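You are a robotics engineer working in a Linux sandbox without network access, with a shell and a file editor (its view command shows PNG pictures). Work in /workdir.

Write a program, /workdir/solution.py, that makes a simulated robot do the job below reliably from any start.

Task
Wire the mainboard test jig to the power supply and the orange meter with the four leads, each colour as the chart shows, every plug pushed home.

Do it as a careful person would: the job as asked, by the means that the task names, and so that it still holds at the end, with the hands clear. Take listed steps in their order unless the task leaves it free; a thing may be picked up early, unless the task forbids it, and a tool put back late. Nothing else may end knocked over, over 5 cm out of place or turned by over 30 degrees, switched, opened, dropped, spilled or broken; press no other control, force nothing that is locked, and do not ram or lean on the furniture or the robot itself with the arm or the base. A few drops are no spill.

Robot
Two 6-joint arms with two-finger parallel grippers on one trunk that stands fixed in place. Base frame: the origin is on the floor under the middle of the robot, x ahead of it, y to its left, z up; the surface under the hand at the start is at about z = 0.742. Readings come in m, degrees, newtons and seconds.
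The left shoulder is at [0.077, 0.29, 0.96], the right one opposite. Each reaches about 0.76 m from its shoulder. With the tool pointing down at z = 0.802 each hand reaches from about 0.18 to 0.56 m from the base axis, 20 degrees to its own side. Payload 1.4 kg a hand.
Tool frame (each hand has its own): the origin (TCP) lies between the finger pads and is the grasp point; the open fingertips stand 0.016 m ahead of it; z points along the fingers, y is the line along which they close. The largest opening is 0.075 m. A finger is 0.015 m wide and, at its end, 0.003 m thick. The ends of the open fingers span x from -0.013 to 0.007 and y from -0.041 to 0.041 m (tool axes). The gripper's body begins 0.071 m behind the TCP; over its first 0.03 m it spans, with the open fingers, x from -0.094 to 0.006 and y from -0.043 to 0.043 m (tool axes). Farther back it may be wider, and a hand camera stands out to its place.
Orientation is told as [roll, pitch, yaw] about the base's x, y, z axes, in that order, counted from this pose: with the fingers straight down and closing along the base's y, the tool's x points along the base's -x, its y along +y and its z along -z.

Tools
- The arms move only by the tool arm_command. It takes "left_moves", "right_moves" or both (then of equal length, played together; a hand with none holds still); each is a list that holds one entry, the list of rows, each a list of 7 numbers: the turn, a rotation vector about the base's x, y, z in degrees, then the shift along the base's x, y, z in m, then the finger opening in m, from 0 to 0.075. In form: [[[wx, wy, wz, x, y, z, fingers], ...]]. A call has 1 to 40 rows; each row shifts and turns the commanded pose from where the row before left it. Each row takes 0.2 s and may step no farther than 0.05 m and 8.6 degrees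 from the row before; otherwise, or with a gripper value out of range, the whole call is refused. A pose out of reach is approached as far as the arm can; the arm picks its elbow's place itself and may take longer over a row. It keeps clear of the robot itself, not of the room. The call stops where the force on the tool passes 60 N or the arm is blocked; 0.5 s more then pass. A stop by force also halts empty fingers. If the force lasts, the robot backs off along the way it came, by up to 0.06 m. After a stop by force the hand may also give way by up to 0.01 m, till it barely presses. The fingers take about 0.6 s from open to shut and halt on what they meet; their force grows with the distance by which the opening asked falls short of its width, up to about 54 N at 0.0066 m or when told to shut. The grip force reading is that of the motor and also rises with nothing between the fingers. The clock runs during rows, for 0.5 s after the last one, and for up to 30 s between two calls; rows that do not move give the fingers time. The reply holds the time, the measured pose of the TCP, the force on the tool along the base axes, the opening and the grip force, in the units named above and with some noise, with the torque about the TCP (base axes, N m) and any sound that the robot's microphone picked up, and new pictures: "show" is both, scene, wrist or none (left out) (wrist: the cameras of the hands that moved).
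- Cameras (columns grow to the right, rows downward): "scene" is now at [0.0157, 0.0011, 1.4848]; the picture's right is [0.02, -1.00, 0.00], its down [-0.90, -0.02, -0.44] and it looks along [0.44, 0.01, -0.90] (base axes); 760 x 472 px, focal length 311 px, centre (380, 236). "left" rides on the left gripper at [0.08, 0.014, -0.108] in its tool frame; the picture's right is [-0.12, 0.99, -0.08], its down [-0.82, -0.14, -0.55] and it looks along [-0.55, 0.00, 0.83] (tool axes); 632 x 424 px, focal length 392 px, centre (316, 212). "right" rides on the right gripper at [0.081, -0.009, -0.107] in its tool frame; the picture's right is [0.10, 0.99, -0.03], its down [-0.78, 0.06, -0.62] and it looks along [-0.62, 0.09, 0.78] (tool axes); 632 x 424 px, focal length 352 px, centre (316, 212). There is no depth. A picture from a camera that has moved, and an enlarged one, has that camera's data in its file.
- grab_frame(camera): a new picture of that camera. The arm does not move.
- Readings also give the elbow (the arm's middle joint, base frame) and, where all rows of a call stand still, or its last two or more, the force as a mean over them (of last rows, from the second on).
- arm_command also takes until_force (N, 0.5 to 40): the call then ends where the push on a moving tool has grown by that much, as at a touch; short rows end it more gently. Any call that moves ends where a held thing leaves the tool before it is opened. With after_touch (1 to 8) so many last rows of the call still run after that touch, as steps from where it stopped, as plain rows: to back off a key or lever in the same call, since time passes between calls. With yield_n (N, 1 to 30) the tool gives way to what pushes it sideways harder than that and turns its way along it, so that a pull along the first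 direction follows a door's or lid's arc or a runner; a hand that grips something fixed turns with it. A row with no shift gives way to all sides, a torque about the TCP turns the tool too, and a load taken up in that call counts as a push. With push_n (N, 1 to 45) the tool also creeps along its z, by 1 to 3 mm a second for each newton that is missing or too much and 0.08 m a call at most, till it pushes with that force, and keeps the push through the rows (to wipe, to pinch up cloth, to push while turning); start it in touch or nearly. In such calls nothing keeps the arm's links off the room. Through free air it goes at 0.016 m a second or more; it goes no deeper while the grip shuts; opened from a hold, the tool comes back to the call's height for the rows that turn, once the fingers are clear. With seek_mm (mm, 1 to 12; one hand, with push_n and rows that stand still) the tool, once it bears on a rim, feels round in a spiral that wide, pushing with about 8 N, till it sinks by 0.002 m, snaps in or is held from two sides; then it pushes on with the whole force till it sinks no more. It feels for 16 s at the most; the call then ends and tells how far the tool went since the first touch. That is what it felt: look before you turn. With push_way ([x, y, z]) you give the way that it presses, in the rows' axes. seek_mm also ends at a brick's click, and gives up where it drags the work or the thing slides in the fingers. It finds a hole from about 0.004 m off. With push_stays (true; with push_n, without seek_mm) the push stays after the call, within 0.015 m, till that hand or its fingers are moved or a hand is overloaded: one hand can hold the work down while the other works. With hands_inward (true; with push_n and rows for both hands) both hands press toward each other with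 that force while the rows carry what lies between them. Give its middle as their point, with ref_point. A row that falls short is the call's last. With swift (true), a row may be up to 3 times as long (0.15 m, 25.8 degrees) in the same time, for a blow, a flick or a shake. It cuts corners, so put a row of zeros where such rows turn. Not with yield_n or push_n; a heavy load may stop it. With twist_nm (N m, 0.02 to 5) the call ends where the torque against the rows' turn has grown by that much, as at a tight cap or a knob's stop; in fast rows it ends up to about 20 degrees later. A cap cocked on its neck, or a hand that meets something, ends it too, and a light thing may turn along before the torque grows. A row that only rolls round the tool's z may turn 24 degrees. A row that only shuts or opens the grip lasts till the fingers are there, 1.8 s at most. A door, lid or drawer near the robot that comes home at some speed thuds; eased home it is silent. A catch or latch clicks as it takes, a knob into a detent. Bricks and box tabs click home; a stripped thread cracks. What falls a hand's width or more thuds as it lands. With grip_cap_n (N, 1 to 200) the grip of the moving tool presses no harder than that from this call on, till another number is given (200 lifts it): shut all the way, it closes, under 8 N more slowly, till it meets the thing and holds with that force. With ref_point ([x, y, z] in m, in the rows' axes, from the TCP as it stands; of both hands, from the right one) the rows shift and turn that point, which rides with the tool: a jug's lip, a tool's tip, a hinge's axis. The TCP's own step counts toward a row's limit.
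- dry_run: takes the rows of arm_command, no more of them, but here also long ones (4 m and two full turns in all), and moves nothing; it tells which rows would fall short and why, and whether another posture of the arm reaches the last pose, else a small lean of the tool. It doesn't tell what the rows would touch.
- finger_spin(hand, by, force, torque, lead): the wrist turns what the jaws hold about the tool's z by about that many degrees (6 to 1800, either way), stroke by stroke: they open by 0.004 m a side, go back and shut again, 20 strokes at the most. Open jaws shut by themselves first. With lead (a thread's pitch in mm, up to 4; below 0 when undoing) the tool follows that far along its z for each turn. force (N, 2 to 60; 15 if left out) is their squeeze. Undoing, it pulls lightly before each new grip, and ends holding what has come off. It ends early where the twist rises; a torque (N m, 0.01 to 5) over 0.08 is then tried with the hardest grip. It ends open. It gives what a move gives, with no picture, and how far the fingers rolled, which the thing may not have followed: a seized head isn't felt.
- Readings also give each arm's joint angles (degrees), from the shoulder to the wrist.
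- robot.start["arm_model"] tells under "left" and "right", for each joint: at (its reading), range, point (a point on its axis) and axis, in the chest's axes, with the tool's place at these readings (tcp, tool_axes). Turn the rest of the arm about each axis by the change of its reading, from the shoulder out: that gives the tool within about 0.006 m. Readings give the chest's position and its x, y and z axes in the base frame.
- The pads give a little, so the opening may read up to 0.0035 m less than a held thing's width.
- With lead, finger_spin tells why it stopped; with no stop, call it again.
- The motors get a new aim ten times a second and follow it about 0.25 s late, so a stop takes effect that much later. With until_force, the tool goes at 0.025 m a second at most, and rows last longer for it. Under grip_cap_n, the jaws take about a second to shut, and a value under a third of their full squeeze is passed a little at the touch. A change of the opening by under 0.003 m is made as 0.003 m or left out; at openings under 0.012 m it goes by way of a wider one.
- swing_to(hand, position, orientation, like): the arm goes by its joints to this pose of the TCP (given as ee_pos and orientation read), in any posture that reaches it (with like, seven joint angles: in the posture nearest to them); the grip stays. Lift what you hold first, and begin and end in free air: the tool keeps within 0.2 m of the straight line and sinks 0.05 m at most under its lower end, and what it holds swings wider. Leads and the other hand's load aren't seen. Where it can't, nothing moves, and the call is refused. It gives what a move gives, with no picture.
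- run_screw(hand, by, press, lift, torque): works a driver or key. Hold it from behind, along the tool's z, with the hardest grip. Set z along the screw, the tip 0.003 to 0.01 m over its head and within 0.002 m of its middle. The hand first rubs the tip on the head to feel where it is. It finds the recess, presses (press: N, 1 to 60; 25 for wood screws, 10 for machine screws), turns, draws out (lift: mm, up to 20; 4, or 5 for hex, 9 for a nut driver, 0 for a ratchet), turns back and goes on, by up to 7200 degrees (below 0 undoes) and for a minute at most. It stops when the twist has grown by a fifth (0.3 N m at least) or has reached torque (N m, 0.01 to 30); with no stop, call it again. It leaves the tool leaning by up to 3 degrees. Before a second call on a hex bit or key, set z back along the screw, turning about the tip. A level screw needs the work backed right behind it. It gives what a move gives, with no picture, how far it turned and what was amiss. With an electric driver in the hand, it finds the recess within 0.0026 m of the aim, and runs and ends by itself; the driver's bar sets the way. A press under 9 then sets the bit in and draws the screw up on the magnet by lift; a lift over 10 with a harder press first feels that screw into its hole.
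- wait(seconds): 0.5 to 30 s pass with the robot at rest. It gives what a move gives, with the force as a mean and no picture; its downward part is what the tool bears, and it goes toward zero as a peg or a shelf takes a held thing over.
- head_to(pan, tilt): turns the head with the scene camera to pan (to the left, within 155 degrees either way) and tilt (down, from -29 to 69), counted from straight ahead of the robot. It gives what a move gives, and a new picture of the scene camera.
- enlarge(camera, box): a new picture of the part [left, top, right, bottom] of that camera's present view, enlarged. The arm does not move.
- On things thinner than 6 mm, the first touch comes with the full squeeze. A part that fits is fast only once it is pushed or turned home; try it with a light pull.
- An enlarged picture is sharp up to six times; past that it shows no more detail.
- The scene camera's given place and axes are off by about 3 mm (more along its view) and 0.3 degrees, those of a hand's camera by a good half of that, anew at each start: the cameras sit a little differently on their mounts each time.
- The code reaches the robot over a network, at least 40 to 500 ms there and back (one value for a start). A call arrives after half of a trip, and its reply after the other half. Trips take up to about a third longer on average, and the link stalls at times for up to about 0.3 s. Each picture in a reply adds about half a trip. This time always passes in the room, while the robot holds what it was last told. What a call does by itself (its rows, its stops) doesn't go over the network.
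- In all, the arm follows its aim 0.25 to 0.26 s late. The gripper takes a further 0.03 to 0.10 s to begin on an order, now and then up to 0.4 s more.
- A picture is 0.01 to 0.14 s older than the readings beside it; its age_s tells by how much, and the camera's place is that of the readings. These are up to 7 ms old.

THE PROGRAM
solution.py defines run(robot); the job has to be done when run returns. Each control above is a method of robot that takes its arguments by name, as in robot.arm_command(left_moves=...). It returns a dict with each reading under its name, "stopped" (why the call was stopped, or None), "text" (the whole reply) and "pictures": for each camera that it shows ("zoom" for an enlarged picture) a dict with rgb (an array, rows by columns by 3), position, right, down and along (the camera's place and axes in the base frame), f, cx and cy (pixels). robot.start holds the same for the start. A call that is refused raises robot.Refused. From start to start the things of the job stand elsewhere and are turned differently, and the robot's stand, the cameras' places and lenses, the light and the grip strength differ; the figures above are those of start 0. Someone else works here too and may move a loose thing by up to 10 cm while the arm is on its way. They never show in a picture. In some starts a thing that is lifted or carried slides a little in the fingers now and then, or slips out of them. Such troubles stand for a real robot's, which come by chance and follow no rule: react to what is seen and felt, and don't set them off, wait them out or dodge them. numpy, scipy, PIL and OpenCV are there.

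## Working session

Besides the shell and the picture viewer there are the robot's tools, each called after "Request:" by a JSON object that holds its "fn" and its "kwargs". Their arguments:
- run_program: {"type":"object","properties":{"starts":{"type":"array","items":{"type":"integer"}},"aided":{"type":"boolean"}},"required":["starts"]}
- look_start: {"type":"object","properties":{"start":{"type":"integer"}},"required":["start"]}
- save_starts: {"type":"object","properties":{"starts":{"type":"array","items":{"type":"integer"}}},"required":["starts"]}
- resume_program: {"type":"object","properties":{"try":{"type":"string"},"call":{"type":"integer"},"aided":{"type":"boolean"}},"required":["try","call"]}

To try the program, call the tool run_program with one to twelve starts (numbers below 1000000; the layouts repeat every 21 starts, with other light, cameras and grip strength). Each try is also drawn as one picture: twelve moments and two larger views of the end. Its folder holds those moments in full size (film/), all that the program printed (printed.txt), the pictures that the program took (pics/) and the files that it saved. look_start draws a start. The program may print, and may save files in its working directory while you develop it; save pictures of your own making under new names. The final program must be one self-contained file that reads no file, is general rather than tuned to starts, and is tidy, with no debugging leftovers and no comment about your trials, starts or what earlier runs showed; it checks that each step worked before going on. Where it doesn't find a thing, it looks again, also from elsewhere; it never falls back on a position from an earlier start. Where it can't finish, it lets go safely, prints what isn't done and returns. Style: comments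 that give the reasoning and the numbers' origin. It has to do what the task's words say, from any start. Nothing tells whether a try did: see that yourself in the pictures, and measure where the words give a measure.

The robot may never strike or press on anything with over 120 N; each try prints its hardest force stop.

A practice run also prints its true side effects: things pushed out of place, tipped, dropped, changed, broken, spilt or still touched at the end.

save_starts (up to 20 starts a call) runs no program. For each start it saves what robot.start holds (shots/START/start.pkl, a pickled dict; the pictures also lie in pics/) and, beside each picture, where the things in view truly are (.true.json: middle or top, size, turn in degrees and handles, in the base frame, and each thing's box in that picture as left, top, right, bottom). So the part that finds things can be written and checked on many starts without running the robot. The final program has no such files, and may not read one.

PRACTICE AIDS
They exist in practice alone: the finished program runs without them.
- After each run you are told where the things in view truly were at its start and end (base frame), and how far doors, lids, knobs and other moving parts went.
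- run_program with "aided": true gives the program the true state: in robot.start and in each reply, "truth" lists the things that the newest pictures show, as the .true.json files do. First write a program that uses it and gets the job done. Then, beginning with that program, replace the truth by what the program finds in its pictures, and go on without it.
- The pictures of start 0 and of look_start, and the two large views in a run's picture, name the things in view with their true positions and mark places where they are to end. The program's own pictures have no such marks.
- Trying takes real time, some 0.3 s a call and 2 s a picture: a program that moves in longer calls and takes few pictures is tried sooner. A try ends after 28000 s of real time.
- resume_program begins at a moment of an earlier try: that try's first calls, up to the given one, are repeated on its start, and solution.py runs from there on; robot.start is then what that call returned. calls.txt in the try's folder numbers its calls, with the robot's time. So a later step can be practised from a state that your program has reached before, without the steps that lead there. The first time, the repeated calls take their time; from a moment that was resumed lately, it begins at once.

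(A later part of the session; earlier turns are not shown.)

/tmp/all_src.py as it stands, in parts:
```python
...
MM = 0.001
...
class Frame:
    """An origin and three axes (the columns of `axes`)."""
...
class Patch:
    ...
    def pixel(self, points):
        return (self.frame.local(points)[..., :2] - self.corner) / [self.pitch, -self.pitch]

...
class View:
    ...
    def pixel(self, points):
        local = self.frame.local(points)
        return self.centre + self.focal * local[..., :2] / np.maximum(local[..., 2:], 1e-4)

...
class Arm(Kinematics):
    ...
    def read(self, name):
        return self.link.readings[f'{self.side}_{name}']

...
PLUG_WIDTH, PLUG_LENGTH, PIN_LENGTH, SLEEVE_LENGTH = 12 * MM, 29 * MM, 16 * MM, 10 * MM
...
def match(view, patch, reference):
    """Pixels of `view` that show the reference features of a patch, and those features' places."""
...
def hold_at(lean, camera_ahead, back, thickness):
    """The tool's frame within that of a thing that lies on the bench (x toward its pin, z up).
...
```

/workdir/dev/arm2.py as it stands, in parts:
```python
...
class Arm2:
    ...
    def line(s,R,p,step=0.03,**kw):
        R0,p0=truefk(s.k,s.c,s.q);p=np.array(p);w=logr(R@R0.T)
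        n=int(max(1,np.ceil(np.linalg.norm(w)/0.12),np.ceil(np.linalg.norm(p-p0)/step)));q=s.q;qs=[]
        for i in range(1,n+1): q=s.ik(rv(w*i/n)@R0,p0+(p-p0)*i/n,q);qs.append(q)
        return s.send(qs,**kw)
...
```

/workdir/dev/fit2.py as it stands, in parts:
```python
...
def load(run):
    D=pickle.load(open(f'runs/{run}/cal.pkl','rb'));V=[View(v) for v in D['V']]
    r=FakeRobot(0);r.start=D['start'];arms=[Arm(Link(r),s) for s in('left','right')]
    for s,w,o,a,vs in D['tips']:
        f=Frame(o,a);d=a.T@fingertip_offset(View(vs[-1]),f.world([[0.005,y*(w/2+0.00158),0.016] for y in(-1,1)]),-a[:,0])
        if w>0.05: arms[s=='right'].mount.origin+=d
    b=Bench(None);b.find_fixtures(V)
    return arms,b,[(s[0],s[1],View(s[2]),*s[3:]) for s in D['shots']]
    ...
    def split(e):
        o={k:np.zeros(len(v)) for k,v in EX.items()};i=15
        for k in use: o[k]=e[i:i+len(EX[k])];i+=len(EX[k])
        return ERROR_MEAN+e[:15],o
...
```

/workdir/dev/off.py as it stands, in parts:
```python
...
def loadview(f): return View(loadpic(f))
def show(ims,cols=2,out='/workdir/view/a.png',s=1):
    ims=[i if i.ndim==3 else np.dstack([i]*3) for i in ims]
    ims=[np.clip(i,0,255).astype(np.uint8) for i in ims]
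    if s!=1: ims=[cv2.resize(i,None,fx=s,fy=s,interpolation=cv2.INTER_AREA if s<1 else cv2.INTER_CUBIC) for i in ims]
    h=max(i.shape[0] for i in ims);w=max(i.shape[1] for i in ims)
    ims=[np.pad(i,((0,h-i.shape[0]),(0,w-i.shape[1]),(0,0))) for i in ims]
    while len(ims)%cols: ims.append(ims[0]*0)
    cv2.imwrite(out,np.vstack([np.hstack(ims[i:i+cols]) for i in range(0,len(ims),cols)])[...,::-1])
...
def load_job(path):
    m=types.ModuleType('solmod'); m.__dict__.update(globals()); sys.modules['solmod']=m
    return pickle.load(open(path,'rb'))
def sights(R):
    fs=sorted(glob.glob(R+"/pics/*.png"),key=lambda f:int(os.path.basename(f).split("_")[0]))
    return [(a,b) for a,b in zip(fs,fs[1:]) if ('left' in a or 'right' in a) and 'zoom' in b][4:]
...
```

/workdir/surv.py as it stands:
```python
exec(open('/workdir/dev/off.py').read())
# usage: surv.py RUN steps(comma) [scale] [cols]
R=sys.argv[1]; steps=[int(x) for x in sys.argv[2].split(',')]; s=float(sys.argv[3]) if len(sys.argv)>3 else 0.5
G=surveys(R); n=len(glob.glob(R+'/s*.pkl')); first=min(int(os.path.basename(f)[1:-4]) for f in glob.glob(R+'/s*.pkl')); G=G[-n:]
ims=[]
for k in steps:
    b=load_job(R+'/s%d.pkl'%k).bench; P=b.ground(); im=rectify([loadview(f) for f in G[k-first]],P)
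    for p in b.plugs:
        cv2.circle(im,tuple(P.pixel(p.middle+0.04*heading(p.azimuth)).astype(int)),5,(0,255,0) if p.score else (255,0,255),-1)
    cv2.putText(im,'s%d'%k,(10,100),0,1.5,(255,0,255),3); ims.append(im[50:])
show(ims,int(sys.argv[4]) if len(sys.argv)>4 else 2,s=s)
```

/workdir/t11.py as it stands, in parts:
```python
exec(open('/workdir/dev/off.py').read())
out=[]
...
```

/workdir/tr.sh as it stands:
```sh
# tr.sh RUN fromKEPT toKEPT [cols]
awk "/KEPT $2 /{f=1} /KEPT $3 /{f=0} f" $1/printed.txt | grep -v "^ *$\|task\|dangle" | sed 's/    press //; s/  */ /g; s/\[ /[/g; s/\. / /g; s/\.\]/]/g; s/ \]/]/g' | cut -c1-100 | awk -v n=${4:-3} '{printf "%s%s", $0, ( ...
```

```bash
cd /workdir && bash tr.sh runs/053_start65 s10 s11 3; bash tr.sh runs/053_start72 s4 s5 3; grep -h "  grip" runs/05[13]_*/printed.txt | awk '{printf "%.1f\n",$2*1000}' | sort -n | uniq -c | awk '{printf "%s:%s ",$2,$1}'; ls runs/053_start65/film
```

```text
KEPT s10 at call 636 t 0 cpu 93 || meter V yellow [0.33 -0.19] ('right', 0.0, array([0.87, 0 , 0.48])) ||  touch -4 [0.4 -1 0.1] [0.0, 1.4, 6.9]
 grip 0.0108 [-1.2 -0.6 0.3] [-4.1, -1.5, 1.9] ||  ring red 0.88 [0.4 -1.6 0] [0.8 -1.2 -0.4] || [-4 0 -10] 0 0 [-11 1.5 -3.9] [-8 1 -3]
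[-11 0 -10] 2.5 0 [-11.2 0.6 -6.5] [-4 0 -0] || [-11 0 -10] 2.5 0 [-11.3 0.6 -6.4] [-3 0 2] || [-11 -0 -8] 2.5 0 [-10.8 0.8 -6.1] [-7 1 -3]
[-11 -0.1 -6] 2.5 0 [-10.7 1.5 -5.2] [-8 2 -4] || [-11 -0.4 -4] 2.5 0 [-10.3 2.2 -4.1] [-7 2 -4] || [-11 -1 -2] 2.5 0 [-10 1.8 -2.9] [-8 1 -3]
[-11 -1.5 0] 2.5 0 [-9.2 0.6 -1.5] [-7 2 -4] ||  rolls -8.0 6.0 || [-9.2 0.6 -1.5] 5 0 [-8.4 0.8 -0.4] [-6 -0 1]
[-8.4 0.6 -1.5] 6.2 0 [-7.6 0.8 -0.1] [-9 0 1] || [-7.6 0.6 -1.5] 7.6 0 [-6.7 1 -0.8] [-7 0 3] || [-9.9 1 1] 1.5 0 [-9.6 0.6 0.3] [1 -0 2]
[-24 0.6 0.3] 0 0 [-17.7 -0.8 -7.5] [2 0 0] || [-4 0 -2.7] 0 0 [-4 0.6 -2.7] [-3 1 -4] || [-2 0 -2.7] 0 0 [-3.1 -0.1 -1.3] [-5 1 -4]
[0 0 -2.7] 0 0 [-1.8 0.1 0.4] [-5 2 -5] || [2 0 -2.7] 0 0 [-1.7 -0 0.3] [-4 0 -3] || [-1.7 0 -2.7] 2.5 0 [3.6 2.6 -5.1] [1 -0 2]
[4 0 -2.7] 0 0 [3.6 0.9 -2.4] [-5 2 -6] || [6 0 -2.7] 0 0 [4.5 0.3 -1.3] [-5 2 -5] || [8 0 -2.7] 0 0 [5.8 0 -0.1] [-7 2 -5]
[10 0 -2.7] 0 0 [6.1 0.2 0.9] [-7 2 -4] || [6.1 0 -2.7] 2.5 0 [6.1 0.8 0.9] [-1 -1 3] || [6.1 0 -2.7] 2.5 0 [6.1 0.8 0.9] [-0 -2 2]
[6.1 -0 -0.7] 2.5 0 [6.6 1.2 1.5] [-5 1 -3] || [6.1 -0.2 1.3] 2.5 0 [7.1 1.4 2.1] [-5 1 -2] || [6.1 -0.4 3.3] 2.5 0 [7.3 1.5 2.9] [-6 2 -5]
[6.1 -0.7 5.3] 2.5 0 [8.2 1.6 4.1] [-6 2 -6] ||  rolls -8.0 6.0 || [8.2 1.6 4.1] 5 0 [9.4 1.7 5.2] [-5 -0 2]
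[9.4 1.6 4.1] 6.2 0 [10.5 2 5.7] [-6 -1 -1] || [10.5 1.6 4.1] 7.4 0 [11.8 1.8 6] [-6 -2 0] || [11.8 1.6 4.1] 8.7 0 [13.8 1.7 5.9] [-8 -1 -0]
[13.8 1.6 4.1] 9.6 0 [15.8 1.2 5.1] [-8 -1 4] || [15.8 1.6 4.1] 10.4 0 [18.3 1.2 5.2] [-8 -1 4] || [18.3 1.6 4.1] 10.8 0 [21.1 0.7 5] [-8 -1 4]
[21.1 1.6 4.1] 10.7 0 [23.5 2.4 5.9] [-9 -2 3] || [23.5 1.6 4.1] 10.8 0 [24.7 2.9 6] [-13 -0 -1] || [24.7 1.6 4.1] 12.2 0 [25.8 1.8 5.2] [-14 -1 -1]
[25.8 1.6 4.1] 14.6 0 [28.7 2.8 5.2] [-18 -1 -2] || [28.7 1.6 4.1] 15.6 0 [29 2.9 6.4] [-25 0 -9] || [29 1.6 4.1] 19.5 0 [33.8 4.1 2.2] [-24 -1 -6]
[33.8 1.6 4.1] 19 0 [35.6 3.2 3.7] [-29 -1 -11] || [35.6 1.6 4.1] 20 0 [36.5 4 4.3] [-30 -2 -14] || [36.5 1.6 4.1] 23.8 0 [38.8 4.7 3.8] [-36 -0 -16]
 [709] heard None stopped stopped in row 5 (right hand): the arm was blocked; the commanded pose is  || Leaving the plug as it is: stopped in row 5 (right hand): the arm was blocked; the commanded pose is || 
KEPT s4 at call 345 t 0 cpu 61 || supply - black [-0.29 -0.17] ('right', 0.7, array([-0.64, 0 , 0.77])) ||  touch -4 [-1.7 0.1 -1.2] [-6.5, -9.0, 5.6]
 grip 0.0102 [0.3 1.1 -0.3] [-3.2, -4.8, 2.3] ||  ring plain 0.8 [0.2 1.3 0.1] [-0 1.3 0.2] || [-4 0 -10] 0 0 [-3 -0.1 -9.8] [-3 3 -5]
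[-2 0 -10] 0 0 [-1.7 0.3 -9.6] [-3 2 -5] || [0 0 -10] 0 0 [0.2 0.3 -10.1] [-1 1 -1] || [2 0 -10] 0 0 [1.5 0 -9.9] [-3 2 -5]
[4 0 -10] 0 0 [3.8 -1.4 -9.7] [-3 2 -5] || [6 0 -10] 0 0 [5.3 -1.1 -9.5] [-4 2 -5] || [8 0 -10] 0 0 [6 -0.9 -8.6] [-3 2 -3]
[10 0 -10] 0 0 [6.2 -0.7 -7.9] [-6 2 -7] || [6.2 0 -10] 2.5 0 [6.6 -0.7 -8.3] [-3 -1 0] || [6.2 0 -10] 2.5 0 [6.6 -0.7 -8.3] [-2 -1 -0]
[6.2 0 -8] 2.5 0 [6.5 -0.4 -7.7] [-8 3 -8] || [6.2 0.1 -6] 2.5 0 [6.6 -0.3 -6.3] [-8 3 -9] || [6.2 0.2 -4] 2.5 0 [7 -0.1 -3.7] [-7 2 -6]
[6.2 0.2 -2] 2.5 0 [8.7 2 -2.6] [-4 4 -5] || [6.2 -0.4 0] 2.5 0 [9.8 2.5 -1.8] [-6 1 -7] || [6.2 -0.8 2] 2.5 0 [10.5 2.3 -1.3] [-9 5 -12]
 rolls -10.0 30.0 || [10.5 2.3 -1.3] 5 4 [16.1 2.7 -1.8] [2 -6 5] || [16.1 2.2 -1.4] 4.5 3.6 [18.9 2.3 -0.9] [-5 -3 -2]
[18.9 2.5 -1.1] 4.4 3.5 [20.7 2.3 0] [-5 -4 -1] || [20.7 2.9 -0.6] 4.8 4.5 [22.9 1.9 0.8] [-3 -7 1] || [22.9 3.1 -0.4] 4.8 5.3 [27 2.3 0.7] [-5 -3 -4]
[27 3.3 -0.3] 4.5 5.6 [30.4 2.6 1.3] [-4 -3 -2] || [30.4 3.7 0.2] 4.3 6 [34.2 3 1.3] [-1 -7 1] || [34.2 3.9 0.4] 4.1 5.7 [37.4 3.1 1.3] [-5 -4 -7]
[37.4 4 0.5] 4 5.5 [40.7 3.2 1.4] [-3 -4 -5] || [40.7 4.1 0.6] 3.8 5.4 [43.8 2.7 1.6] [-2 -7 -1] || [43.8 3.9 0.4] 3.7 5.2 [46.3 2.6 1.6] [-1 -7 -0]
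[46.3 3.9 0.4] 3.7 5.2 [49.5 2.3 1.7] [-0 -7 2] || [49.5 3.8 0.2] 3.6 5.1 [52.8 2.2 1.1] [1 -8 4] || [52.8 3.5 -0.1] 3.5 4.9 [56.3 5.3 -0.7] [-5 -6 -5]
[56.3 4 0.5] 3.4 4.7 [60.8 5.5 -1.1] [-6 -6 -7] || [60.8 3.9 0.4] 3.1 4.4 [65.8 5.6 -1.7] [-7 -2 -9] || [65.8 3.7 0.1] 2.8 3.9 [70.3 5.7 -2.4] [-5 -5 -6]
[70.3 3.4 -0.2] 2.6 3.6 [75.2 5.7 -2.2] [-8 -2 -12] || [75.2 3.5 -0.1] 2.3 3.3 [78.9 4.8 -2.6] [-3 -5 -4] || [78.9 2.8 -0.7] 2.2 3.1 [79.8 8.2 -3.9] [-8 -1 -11]
[79.8 3.8 0.3] 2.6 3.6 [81.8 9.2 -3.2] [-5 -4 -8] || [81.8 4.7 1.2] 2.7 3.8 [84.7 9.7 -3.1] [-7 -2 -11] || [84.7 5 1.5] 2.7 3.7 [86.5 11.4 -4.6] [-6 -4 -11]
[86.5 5 1.5] 2.8 4 [88.9 11.7 -4] [-5 -6 -10] || [88.9 5.5 2] 2.9 4 [88.2 13.6 -5.5] [-3 -6 -8] || [88.2 5.6 2.2] 3.6 5 [89.8 16.7 -6.7] [-11 -3 -16]
[89.8 6.5 3.1] 3.9 5.4 [92.7 16.2 -6.3] [-9 -5 -16] || [92.7 6.5 3.1] 3.8 5.3 [91.4 19 -7.6] [-7 -6 -15] ||  [415] heard None stopped stopped in row 10 (right hand): the force on the tool passed its limit at 
Leaving the plug as it is: stopped in row 10 (right hand): the force on the tool passed its limit at || 
0.0:13 0.7:1 1.1:1 1.2:1 1.4:6 1.5:1 1.6:2 1.8:3 2.1:1 9.9:1 10.1:15 10.2:26 10.3:29 10.4:10 10.5:23 10.6:3 10.7:4 10.8:40 10.9:23 11.0:16 11.1:8 11.2:7 11.3:2 14.1:1 15.5:13 15.6:1 25.6:2 26.2:2 26.5:1 00_0s.png
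01_49s.png
02_110s.png
03_194s.png
04_289s.png
05_415s.png
06_597s.png
07_681s.png
08_812s.png
09_967s.png
10_1146s.png
11_1283s.png
```

```bash
cd /workdir && cat t11.py; cat > t14.py <<'EOF'
exec(open('/workdir/dev/off.py').read())
ims=[]
for a in sys.argv[1:]:
    R,ks=a.split(':'); S=sights(R)
    for k in ks.split(','):
        f=S[int(k)][0]; im=loadview(f).rgb.copy(); cv2.putText(im,R[5:]+' '+os.path.basename(f),(5,20),0,0.6,(255,0,255),2); ims.append(im)
show(ims,2)
EOF
python3 t14.py runs/053_start65:-2,-1 runs/053_start86:-3,-2,-1 runs/053_start64:-1
```

```text
exec(open('/workdir/dev/off.py').read())
out=[]
for R in sys.argv[1:]:
    log=pickle.load(open(R+'/log.pkl','rb')); job=load_job(R+'/s0.pkl'); b=job.bench; arms=[p.arm for p in job.pilots]
    for a in arms: a.error=np.r_[a.error,np.zeros(6)][:24]
    fs=sorted(glob.glob(R+'/pics/*.png'),key=lambda f:int(os.path.basename(f).split('_')[0]))[3:]
    ix=[i for i,l in enumerate(log) if i and l[2].get('pictures')]; n=0
    for f,i in zip(fs,ix):
        if log[i][0]=='enlarge' and log[i][1]['camera']!='scene':
            n+=1
            if n<=4: continue
            arm=arms[int(log[i][1]['camera']=='right')]; k=i
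            while 'left_ee_pos' not in log[k][2]: k-=1
            arm.link.readings=log[k][2]; v=loadview(f); v.frame=arm.frame()@arm.mount
            name=min(b.sockets,key=lambda n:norm(v.pixel(b.sockets[n].panel.origin)-np.array(v.rgb.shape[1::-1])/2))
            r=find_rings([v],Patch(b.sockets[name].panel,(-0.015,0.015),(-0.015,0.015),0.4*MM),b.scale*RING_RADIUS)
            F=Frame(r[0].point if r else b.sockets[name].panel.origin,b.sockets[name].panel.axes)
            out.append((R[-2:],name,job.wiring.get(name),b.sockets[name].colour,b.mat,rectify([v],Patch(F,(-0.02,0.02),(-0.02,0.02),0.4*MM))))
pickle.dump(out,open('/tmp/socks.pkl','wb'))
show([o[-1] for o in out],14)
```

View /workdir/view/a.png

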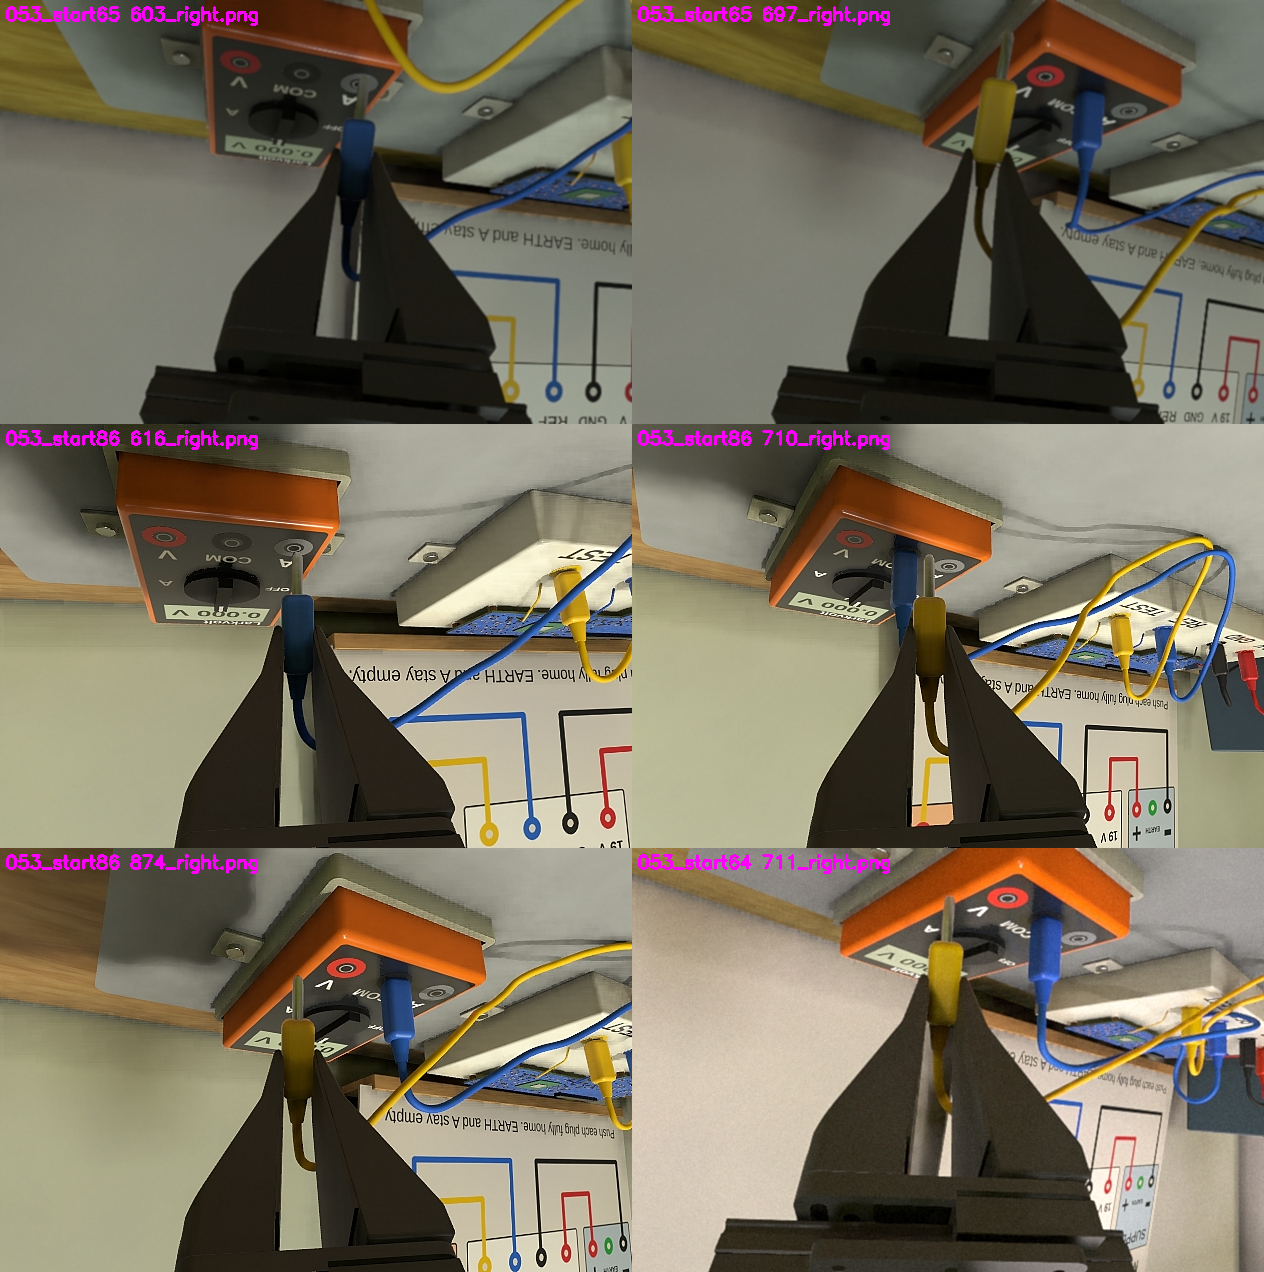

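```bash
cd /workdir && cat > t15.py <<'EOF'
exec(open('/workdir/dev/off.py').read())
import re
out=[]
for R in sys.argv[1:]:
    job=load_job(R+'/s0.pkl'); b=job.bench; arms={p.arm.side:p.arm for p in job.pilots}
    S=sights(R); holds=[]; cur=None
    for l in open(R+'/printed.txt'):
        m=re.match(r"((?:jig|supply|meter) .*) (red|black|blue|yellow) \[.*\('(left|right)', .*array\(\[(.*)\]\)",l)
        if m: cur=(m[1],m[2],m[3],[float(x) for x in m[4].split(',')])
        elif l.startswith('KEPT'): cur=None
        elif cur and (l.startswith('  ring') or l.startswith('    press') or 'not seen where' in l or 'slipped' in l): holds.append(cur); cur=None
    if len(holds)!=len(S): print(R,len(holds),len(S)); continue
    for (name,col,side,ax),(f,z) in zip(holds,S):
        hold=hold_at(np.arcsin(ax[2]),ax[0]>0,(4 if 'supply' in name else 1)*MM,b.scale*PLUG_WIDTH)
        out.append(dict(R=R,name=name,col=col,side=side,ax=ax,f=f,hold=(hold.origin,hold.axes),mount=(arms[side].mount.origin,arms[side].mount.axes),scale=b.scale,mat=b.mat))
pickle.dump(out,open('/tmp/held.pkl','wb')); print(len(out))
import collections; print(collections.Counter((o['name'].split()[0],o['ax'][0]>0,round(np.degrees(np.arcsin(o['ax'][2])))) for o in out))
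EOF
python3 t15.py runs/051_start* runs/053_start*; cat > t16.py <<'EOF'
exec(open('/workdir/dev/off.py').read())
H=pickle.load(open('/tmp/held.pkl','rb')); ims=[]
for o in H:
    if (o['ax'][0]>0)!=int(sys.argv[1]): continue
    v=loadview(o['f']); v.frame=Frame(*o['hold'])@Frame(*o['mount']); s=o['scale']
    c=np.int32(v.pixel(np.array([0.004,0,0.]))); im=np.pad(v.rgb,((100,100),(0,0),(0,0)))[c[1]+100-95:c[1]+100+85,c[0]-35:c[0]+35].copy()
    im=np.uint8(255*(im/255.)**0.6)
    for x,z,colr in ((PLUG_LENGTH/2,0.006,(0,255,0)),(PLUG_LENGTH/2+PIN_LENGTH,0,(255,0,255)),(-PLUG_LENGTH/2,0.006,(0,255,255))):
        p=np.int32(v.pixel(np.array([x*s,0,z]))-c+[35,95]); cv2.line(im,(p[0]-30,p[1]),(p[0]-20,p[1]),colr,2); cv2.line(im,(p[0]+30,p[1]),(p[0]+20,p[1]),colr,2)
    cv2.putText(im,o['R'][-2:]+o['name'][-3:],(0,10),0,0.4,(255,0,255),1); ims.append(im)
show(ims,20)
EOF
python3 t16.py 1; cp view/a.png view/b.png; python3 t16.py 0
```

```text
Traceback (most recent call last):
  File "/workdir/t15.py", line 5, in <module>
    job=load_job(R+'/s0.pkl'); b=job.bench; arms={p.arm.side:p.arm for p in job.pilots}
  File "<string>", line 68, in load_job
FileNotFoundError: [Errno 2] No such file or directory: 'runs/051_start23/s0.pkl'
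Traceback (most recent call last):
  File "/workdir/t16.py", line 2, in <module>
    H=pickle.load(open('/tmp/held.pkl','rb')); ims=[]
                  ~~~~^^^^^^^^^^^^^^^^^^^^^^
FileNotFoundError: [Errno 2] No such file or directory: '/tmp/held.pkl'
Traceback (most recent call last):
  File "/workdir/t16.py", line 2, in <module>
    H=pickle.load(open('/tmp/held.pkl','rb')); ims=[]
                  ~~~~^^^^^^^^^^^^^^^^^^^^^^
FileNotFoundError: [Errno 2] No such file or directory: '/tmp/held.pkl'
```

View /workdir/view/b.png

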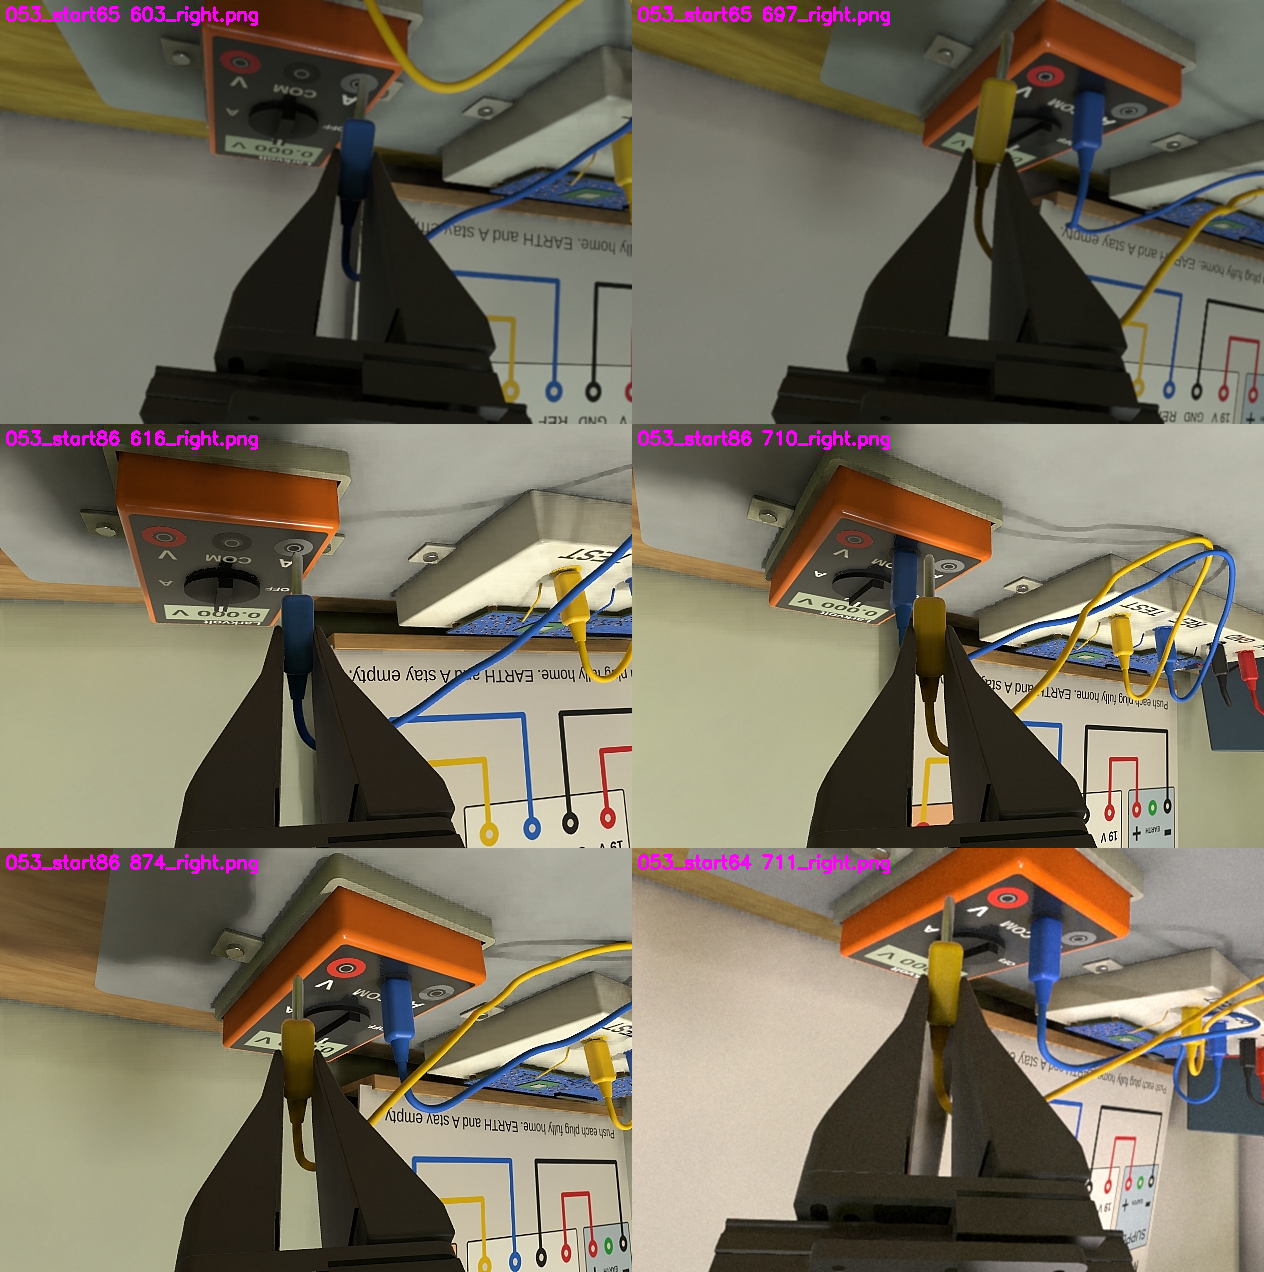

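View /workdir/view/a.png

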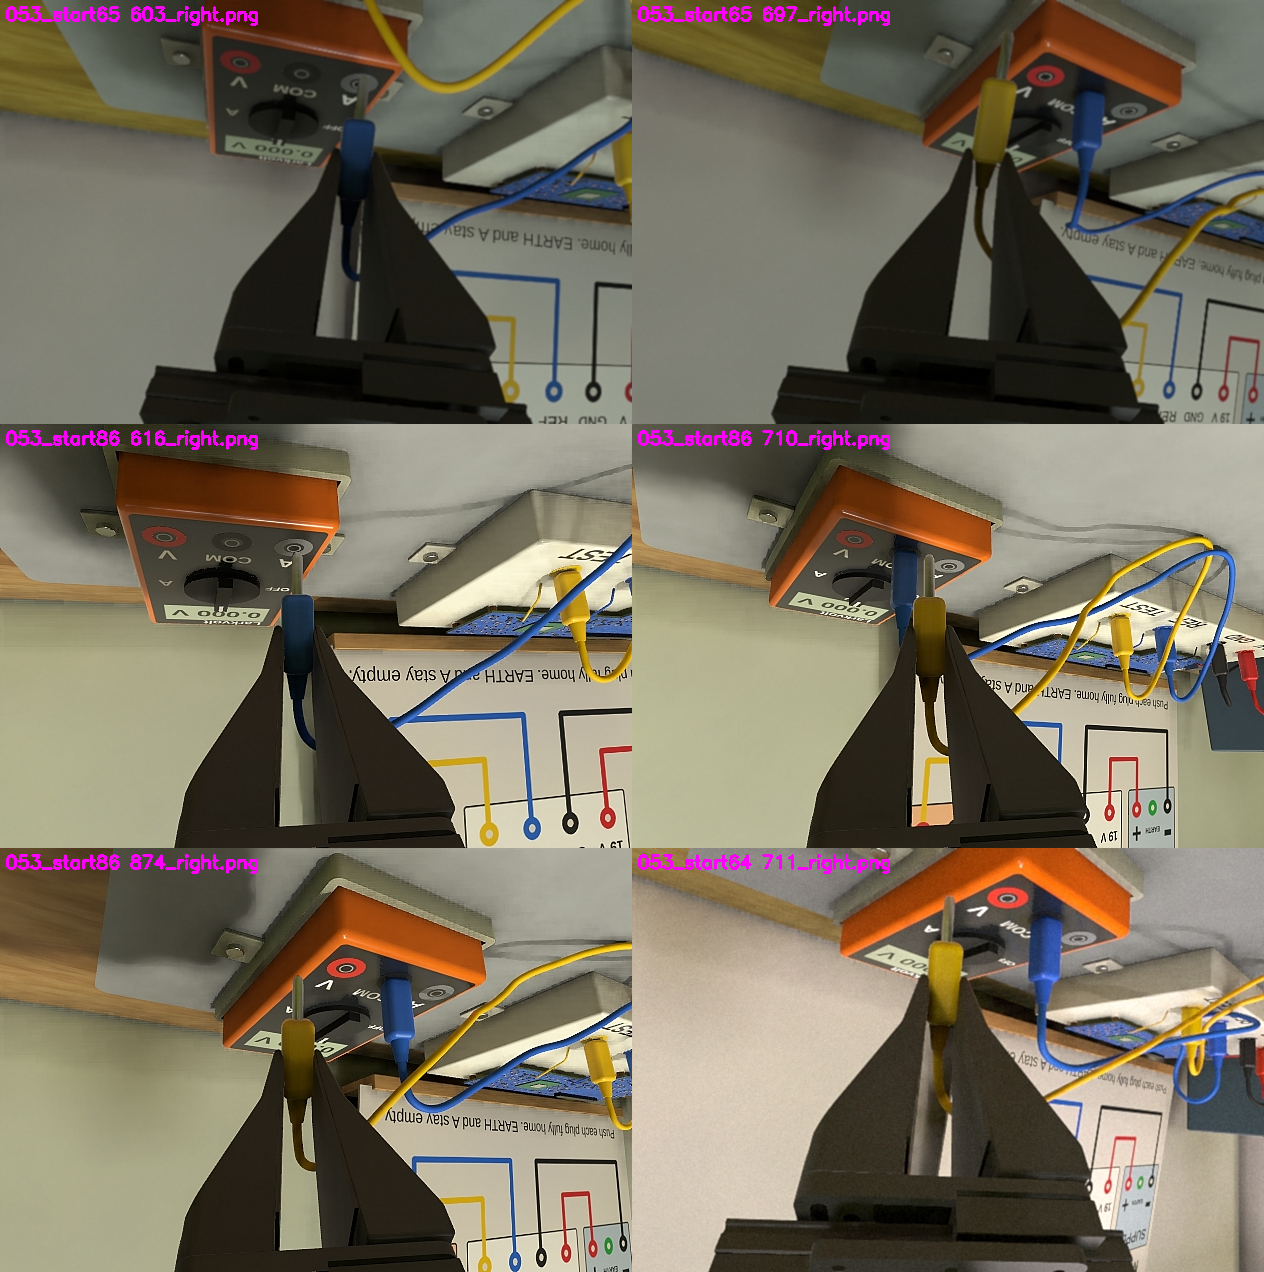

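```bash
cd /workdir && sed -i "s|^for R in sys.argv\[1:\]:|for R in [r for r in sys.argv[1:] if os.path.exists(r+'/s0.pkl')]:|" t15.py && python3 t15.py runs/051_start* runs/053_start* && python3 t16.py 1 && cp view/a.png view/b.png && python3 t16.py 0
```

```text
runs/051_start25 8 10
runs/051_start27 11 16
runs/051_start31 8 9
runs/051_start50 7 8
runs/053_start64 8 9
runs/053_start67 8 9
runs/053_start70 8 9
103
Counter({('jig', True, 29): 35, ('meter', True, 29): 22, ('supply', False, 50): 21, ('jig', False, 50): 17, ('meter', False, 50): 4, ('supply', False, 30): 1, ('supply', True, 11): 1, ('supply', False, 40): 1, ('meter', True, 23): 1})
```

View /workdir/view/b.png

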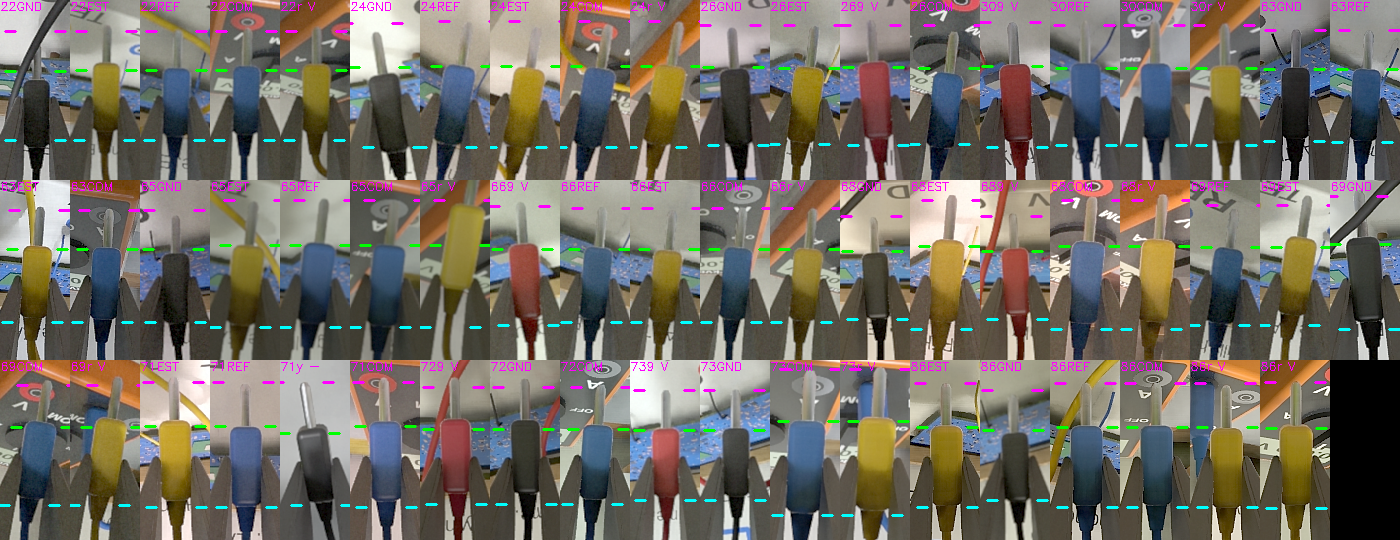

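View /workdir/view/a.png

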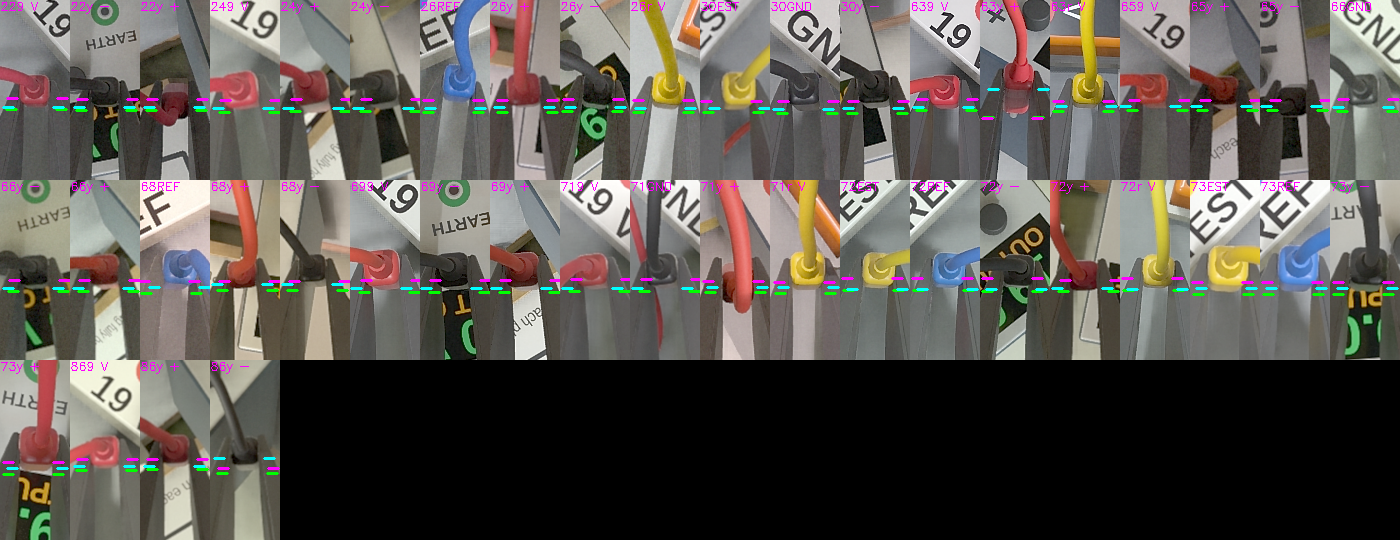

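```bash
cd /workdir && cat > t17.py <<'EOF'
import sys,re,numpy as np
rows=[]
for R in sys.argv[1:]:
    cur=None
    for l in open(R+'/printed.txt'):
        m=re.match(r"((?:jig|supply|meter) .*) (red|black|blue|yellow) \[.*\('(left|right)', .*array\(\[(.*)\]\)",l)
        if m: cur=dict(R=R[-3:],name=m[1],side=m[3],ax=float(m[4].split(',')[0]),P=[],snap=None,pushes=0); rows.append(cur)
        elif cur and l.startswith('    press'): cur['P'].append([float(x) for x in re.findall(r'-?\d+\.?\d*',l)])
        elif cur and 'heard snap' in l and cur['snap'] is None: cur['snap']=len(cur['P'])
        elif cur and l.startswith('    rolls'): cur['pushes']+=1; cur['p0']=len(cur['P']); cur['rolls']=l.split()[1:]
        elif l.startswith('KEPT'): cur=None
S=[];D=[];F=[];L=[];C=[]
for r in rows:
    P=np.array(r['P'])
    if not len(P): continue
    sw=np.flatnonzero(P[:,3]==2.5); s=P[sw[0],5]
    lands=[P[i,5] for i in sw[:-1] if P[i-1,3]==0 and P[i+1,3]==2.5]; s=lands[0]
    S.append(s); L.append(len(lands)); 
    if len(lands)>1: C.append((r['R'],r['name'][-3:],r['snap'] is not None,np.round(np.array(lands)-s,1)[1:].tolist()))
    if r['snap'] is not None and r['snap']<len(P):
        if 'supply' in r['name']:
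            Q=P[r['p0']:r['snap']+1]; print(r['R'],r['name'][-1],r['side'][0],r['ax'],r['rolls'],'s%.0f'%s,r['pushes'],' '.join('%.0f'%x for x in Q[:,5]-s),'F %.0f D %.0f'%tuple(Q[-1,3:5]))
        else: D.append(P[r['snap']+1,5]-lands[-1]); F.append(P[r['snap'],3])
pc=lambda x:np.percentile(x,[0,2,10,50,90,98,100]).round(1)
print('surface',pc(S),np.sort(S)[:8],np.sort(S)[-5:]);print('depth',pc(D),'F',pc(F),'lands',np.bincount(L),'pushes',np.bincount([r['pushes'] for r in rows])); print(C)
EOF
python3 t17.py runs/051_start* runs/053_start*
```

```text
t22 - l -0.64 ['-20.0', '20.0'] s3 1 4 5 7 9 10 11 11 12 15 F 13 D 11
t22 + l -0.64 ['-20.0', '20.0'] s4 4 -1 0 1 3 4 6 8 F 10 D 8
t24 + l -0.64 ['-30.0', '10.0'] s9 1 5 8 10 11 12 15 16 19 20 21 22 25 27 29 F 11 D 15
t24 - l -0.64 ['-20.0', '20.0'] s8 1 8 10 12 14 17 F 5 D 5
t25 + r -0.64 ['-20.0', '20.0'] s4 1 6 9 12 14 F 5 D 4
t25 - r -0.64 ['-20.0', '20.0'] s3 1 7 10 13 14 F 4 D 4
t26 + l -0.64 ['-20.0', '20.0'] s7 1 5 8 9 12 13 F 5 D 4
t26 - r -0.64 ['-12.0', '28.0'] s4 1 6 10 14 F 5 D 4
t27 - l -0.77 ['-6.0', '34.0'] s4 1 8 10 12 13 14 17 20 23 F 7 D 8
t27 + l -0.64 ['-24.0', '16.0'] s4 1 5 8 10 12 15 16 17 18 19 20 F 9 D 12
t30 - l -0.64 ['-20.0', '20.0'] s1 1 4 7 10 12 F 5 D 4
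t31 - r -0.64 ['-20.0', '20.0'] s2 1 4 8 10 10 11 13 15 F 8 D 7
t31 + r -0.64 ['-20.0', '20.0'] s3 1 4 8 10 10 11 14 F 8 D 6
t50 + l 0.96 ['-20.0', '20.0'] s1 2 4 7 10 12 14 F 6 D 5
t63 + r -0.87 ['-22.0', '18.0'] s3 1 9 11 13 14 16 F 6 D 4
t64 - l -0.64 ['-20.0', '20.0'] s2 1 8 10 13 15 F 5 D 4
t64 + l -0.64 ['-30.0', '10.0'] s2 1 4 5 7 8 11 14 F 8 D 6
t65 + l -0.64 ['-26.0', '14.0'] s1 1 6 10 14 F 5 D 4
t65 - l -0.64 ['-20.0', '20.0'] s4 1 5 5 5 6 9 13 14 F 8 D 7
t66 - l -0.64 ['-20.0', '20.0'] s2 1 8 11 13 F 4 D 4
t66 + l -0.64 ['-30.0', '10.0'] s2 1 6 10 13 15 F 5 D 4
t67 - r -0.64 ['-20.0', '20.0'] s2 1 5 8 10 11 13 14 F 6 D 5
t67 + r -0.64 ['-20.0', '20.0'] s3 1 5 8 11 13 F 5 D 4
t68 + l -0.64 ['-20.0', '20.0'] s6 1 5 6 7 7 8 10 12 13 F 12 D 9
t68 - l -0.64 ['-20.0', '20.0'] s4 1 5 6 8 10 11 12 14 F 9 D 7
t69 - l -0.64 ['-20.0', '20.0'] s3 1 5 9 10 12 12 15 16 F 8 D 7
t69 + l -0.64 ['-26.0', '14.0'] s2 1 6 9 12 15 F 5 D 4
t70 - r -0.64 ['-14.0', '26.0'] s5 1 6 10 11 12 14 16 F 6 D 6
t70 + r -0.64 ['-20.0', '20.0'] s2 1 4 8 10 11 11 15 F 7 D 6
t71 - l 0.98 ['-20.0', '20.0'] s1 1 8 11 14 16 19 21 24 F 6 D 7
t71 + r -0.64 ['-20.0', '20.0'] s4 2 29 F 5 D 4
t72 + l -0.64 ['-20.0', '20.0'] s1 1 7 9 10 11 12 13 15 F 9 D 7
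t73 - r -0.64 ['-20.0', '20.0'] s3 1 5 9 10 12 14 F 6 D 4
t73 + r -0.64 ['-20.0', '20.0'] s5 1 6 10 11 12 13 15 F 7 D 6
t86 + l -0.64 ['-26.0', '14.0'] s4 1 6 10 14 F 5 D 4
t86 - l -0.77 ['-16.0', '24.0'] s1 1 7 8 10 13 16 F 6 D 5
surface [-14.4 -10.5  -1.8   0.4   3.5   6.5   8.6] [-14.4 -12.7 -11.2 -10.8  -9.4  -6.5  -3.7  -3.2] [5.9 6.6 6.6 8.2 8.6]
depth [11.8 12.7 13.4 14.5 15.4 15.8 16. ] F [ 4.5  4.5  5.   8.2 12.9 18.7 21.8] lands [  0 144   6   6   1   4] pushes [ 20 153   4   0   1]
[('t22', 'y +', True, [-0.4, -0.9, -6.0, -5.5]), ('t22', 'r V', True, [0.3]), ('t25', 'GND', True, [0.2]), ('t27', 'REF', True, [0.0, -0.2]), ('t27', 'r V', False, [1.6, 2.8, 3.4, 4.0]), ('t27', 'r V', False, [3.6, 4.1, 3.9, 4.0]), ('t27', 'r V', False, [0.6, 0.2, 1.1, 0.2]), ('t27', 'r V', False, [0.9, 3.3]), ('t31', 'r V', True, [0.4]), ('t50', 'REF', True, [-0.6, -0.4]), ('t50', 'y +', True, [0.5]), ('t64', 'REF', True, [-0.2, -0.1]), ('t65', 'y -', True, [-0.5]), ('t65', 'r V', False, [17.3]), ('t71', 'y +', True, [1.7, 3.4]), ('t73', 'y -', True, [-0.3, -0.2]), ('t86', 'r V', False, [0.9, 1.1, 1.6])]
```

```bash
cd /workdir && W=1200 python3 ins.py runs/051_start22 | grep -A2 "supply + red.*left" | head -5; W=1200 python3 ins.py runs/053_start71 | cut -c1-900 | sed -n 2,45p | grep -v "^   g.*|t.*|uF[0-9/]* [0-9]*$" ;  W=1200 python3 ins.py runs/053_start71 | grep -A1 "supply + red.*right"; python3 surv.py runs/053_start71 2,3,4,5 0.55 2
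```

```text
   g1.6 <s7@493> supply + red [-0.36 -0.17] ('left', 0.3, ([-0.64,  0.  ,  0.77]))
   g10.2 r0.8[-0.4 1.9 -1.3]      |t -4 -2 0 3 4 4 4 |s(0) 3.9 3.9 3.9 4.2 5.2 6.6 |p(0.5,-3.8) 7 8 8 |uF11/7 8 |t -27 -5 -4 -0 2 3 3 |s(-1) 3.5 3.5 2.9 4.6 5.3 5.9 |p(0.8,-3.2) 6 7 7 |uF6/7 7 |t -24 -4 -2 -0 1 2 2 |s(2) 3.0 3.0 3.8 4.0 4.9 5.7 |p(2.3,-2.1) 6 6 6 |uF7/7 6 |t -26 -4 -2 -2 -2 |s(1) -2.1 -2.1 -2.4 -2.3 -1.9 -1.6 -1.7 -1.7 |t -24 -3 -2 -2 -1 |s(2) -1.6 -1.6 -1.5 -1.4 -1.4 -0.4 1.1 2.4 |p(3.5,-2.0) 3 4 5 7 8 10 12 |uF2/9 12
 <s8@629> meter COM blue [ 0.33 -0.15] None
  0.1  0.3  0.  -0.   0.1  1.   0.9  1.1 -0.3  1.  -1.3 -0.6  0.  -1.4  0.  -0.3  0.2 -0.4  0.2  0.5  0.3 -0.8  1.2 -0.6 -0.1 -0.6  0.8 -0.2  0.7 -0.2  0.  -1.   0.1]
 <s0@100> jig TEST yellow [ 0.32 -0.14] ('right', 0.0, ([0.87, 0.  , 0.48]))
 <s1@160> jig 19 V red [ 0.2  -0.17] ('left', 0.0, ([-0.64,  0.  ,  0.77]))
 <s2@221> jig REF blue [-0.01 -0.22] ('right', 0.0, ([0.87, 0.  , 0.48]))
 <s3@284> jig GND black [ 0.18 -0.01] None
  wipe (([0.4246, 0.2157, 0.775 ]), -1.7122603794777305)
 <s4@301> jig GND black [ 0.18 -0.01] None
  wipe (([0.4245, 0.2157, 0.775 ]), -1.7126177336581017)
 <s5@318> jig GND black [ 0.18 -0.01] None
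  stage left 4.4 0.08 [ 0.175 -0.015  0.185 -0.139] -17 -54
   g1.4 <s6@356> jig GND black [ 0.18 -0.11] ('left', 0.0, ([-0.64,  0.  ,  0.77]))
 <s7@420> turning supply 14.0
 <s8@435> supply - black [-0.19 -0.07] None
  rake
 <s9@452> supply - black [-0.12 -0.08] None
  stage left 2.16 0 [-0.122 -0.084  0.025 -0.185] 252 -148
   g10.5 <s10@490> supply - black [ 0.02 -0.19] ('left', 0.0, ([0.98, 0.  , 0.19]))
 <s11@548> supply + red [-0.17 -0.15] None
  stage left 4.12 0 [-0.175 -0.153 -0.048 -0.075] 103 63
   g10.9 <s12@587> supply + red [-0.05 -0.08] ('right', 0.0, ([-0.64,  0.  ,  0.77]))
 <s13@711> meter COM blue [ 0.32 -0.22] ('right', 0.0, ([0.87, 0.  , 0.48]))
 <s14@767> meter V yellow [ 0.31 -0.12] ('right', 0.0, ([-0.64,  0.  ,  0.77]))
 <s15@832> All eight plugs are home.
   g10.9 <s12@587> supply + red [-0.05 -0.08] ('right', 0.0, ([-0.64,  0.  ,  0.77]))
   g10.9 r0.89[ 2.7 -0.8 -0.4]      |t -4 -2 0 2 3 3 |s(3) 3.9 3.9 3.5 3.3 3.2 3.2 3.5 3.5 3.4 3.9 3.9 3.8 4.2 4.3 4.2 |t -28 -4 -2 -1 2 3 5 5 |s(4) 5.6 5.6 5.4 5.2 4.9 4.6 4.9 5.4 5.3 5.5 6.1 6.4 6.1 6.3 6.4 |t -26 -5 -2 -0 2 4 6 7 7 |s(1) 7.3 7.3 7.2 6.7 6.6 8.1 8.6 9.3 |p(-2.4,-2.6) 12 15 18 21 25 27 28 30 32 34 35 35 |uF3/6 36 |t 34 |p(-0.8,6.9) 33 |uF1/5 33
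```

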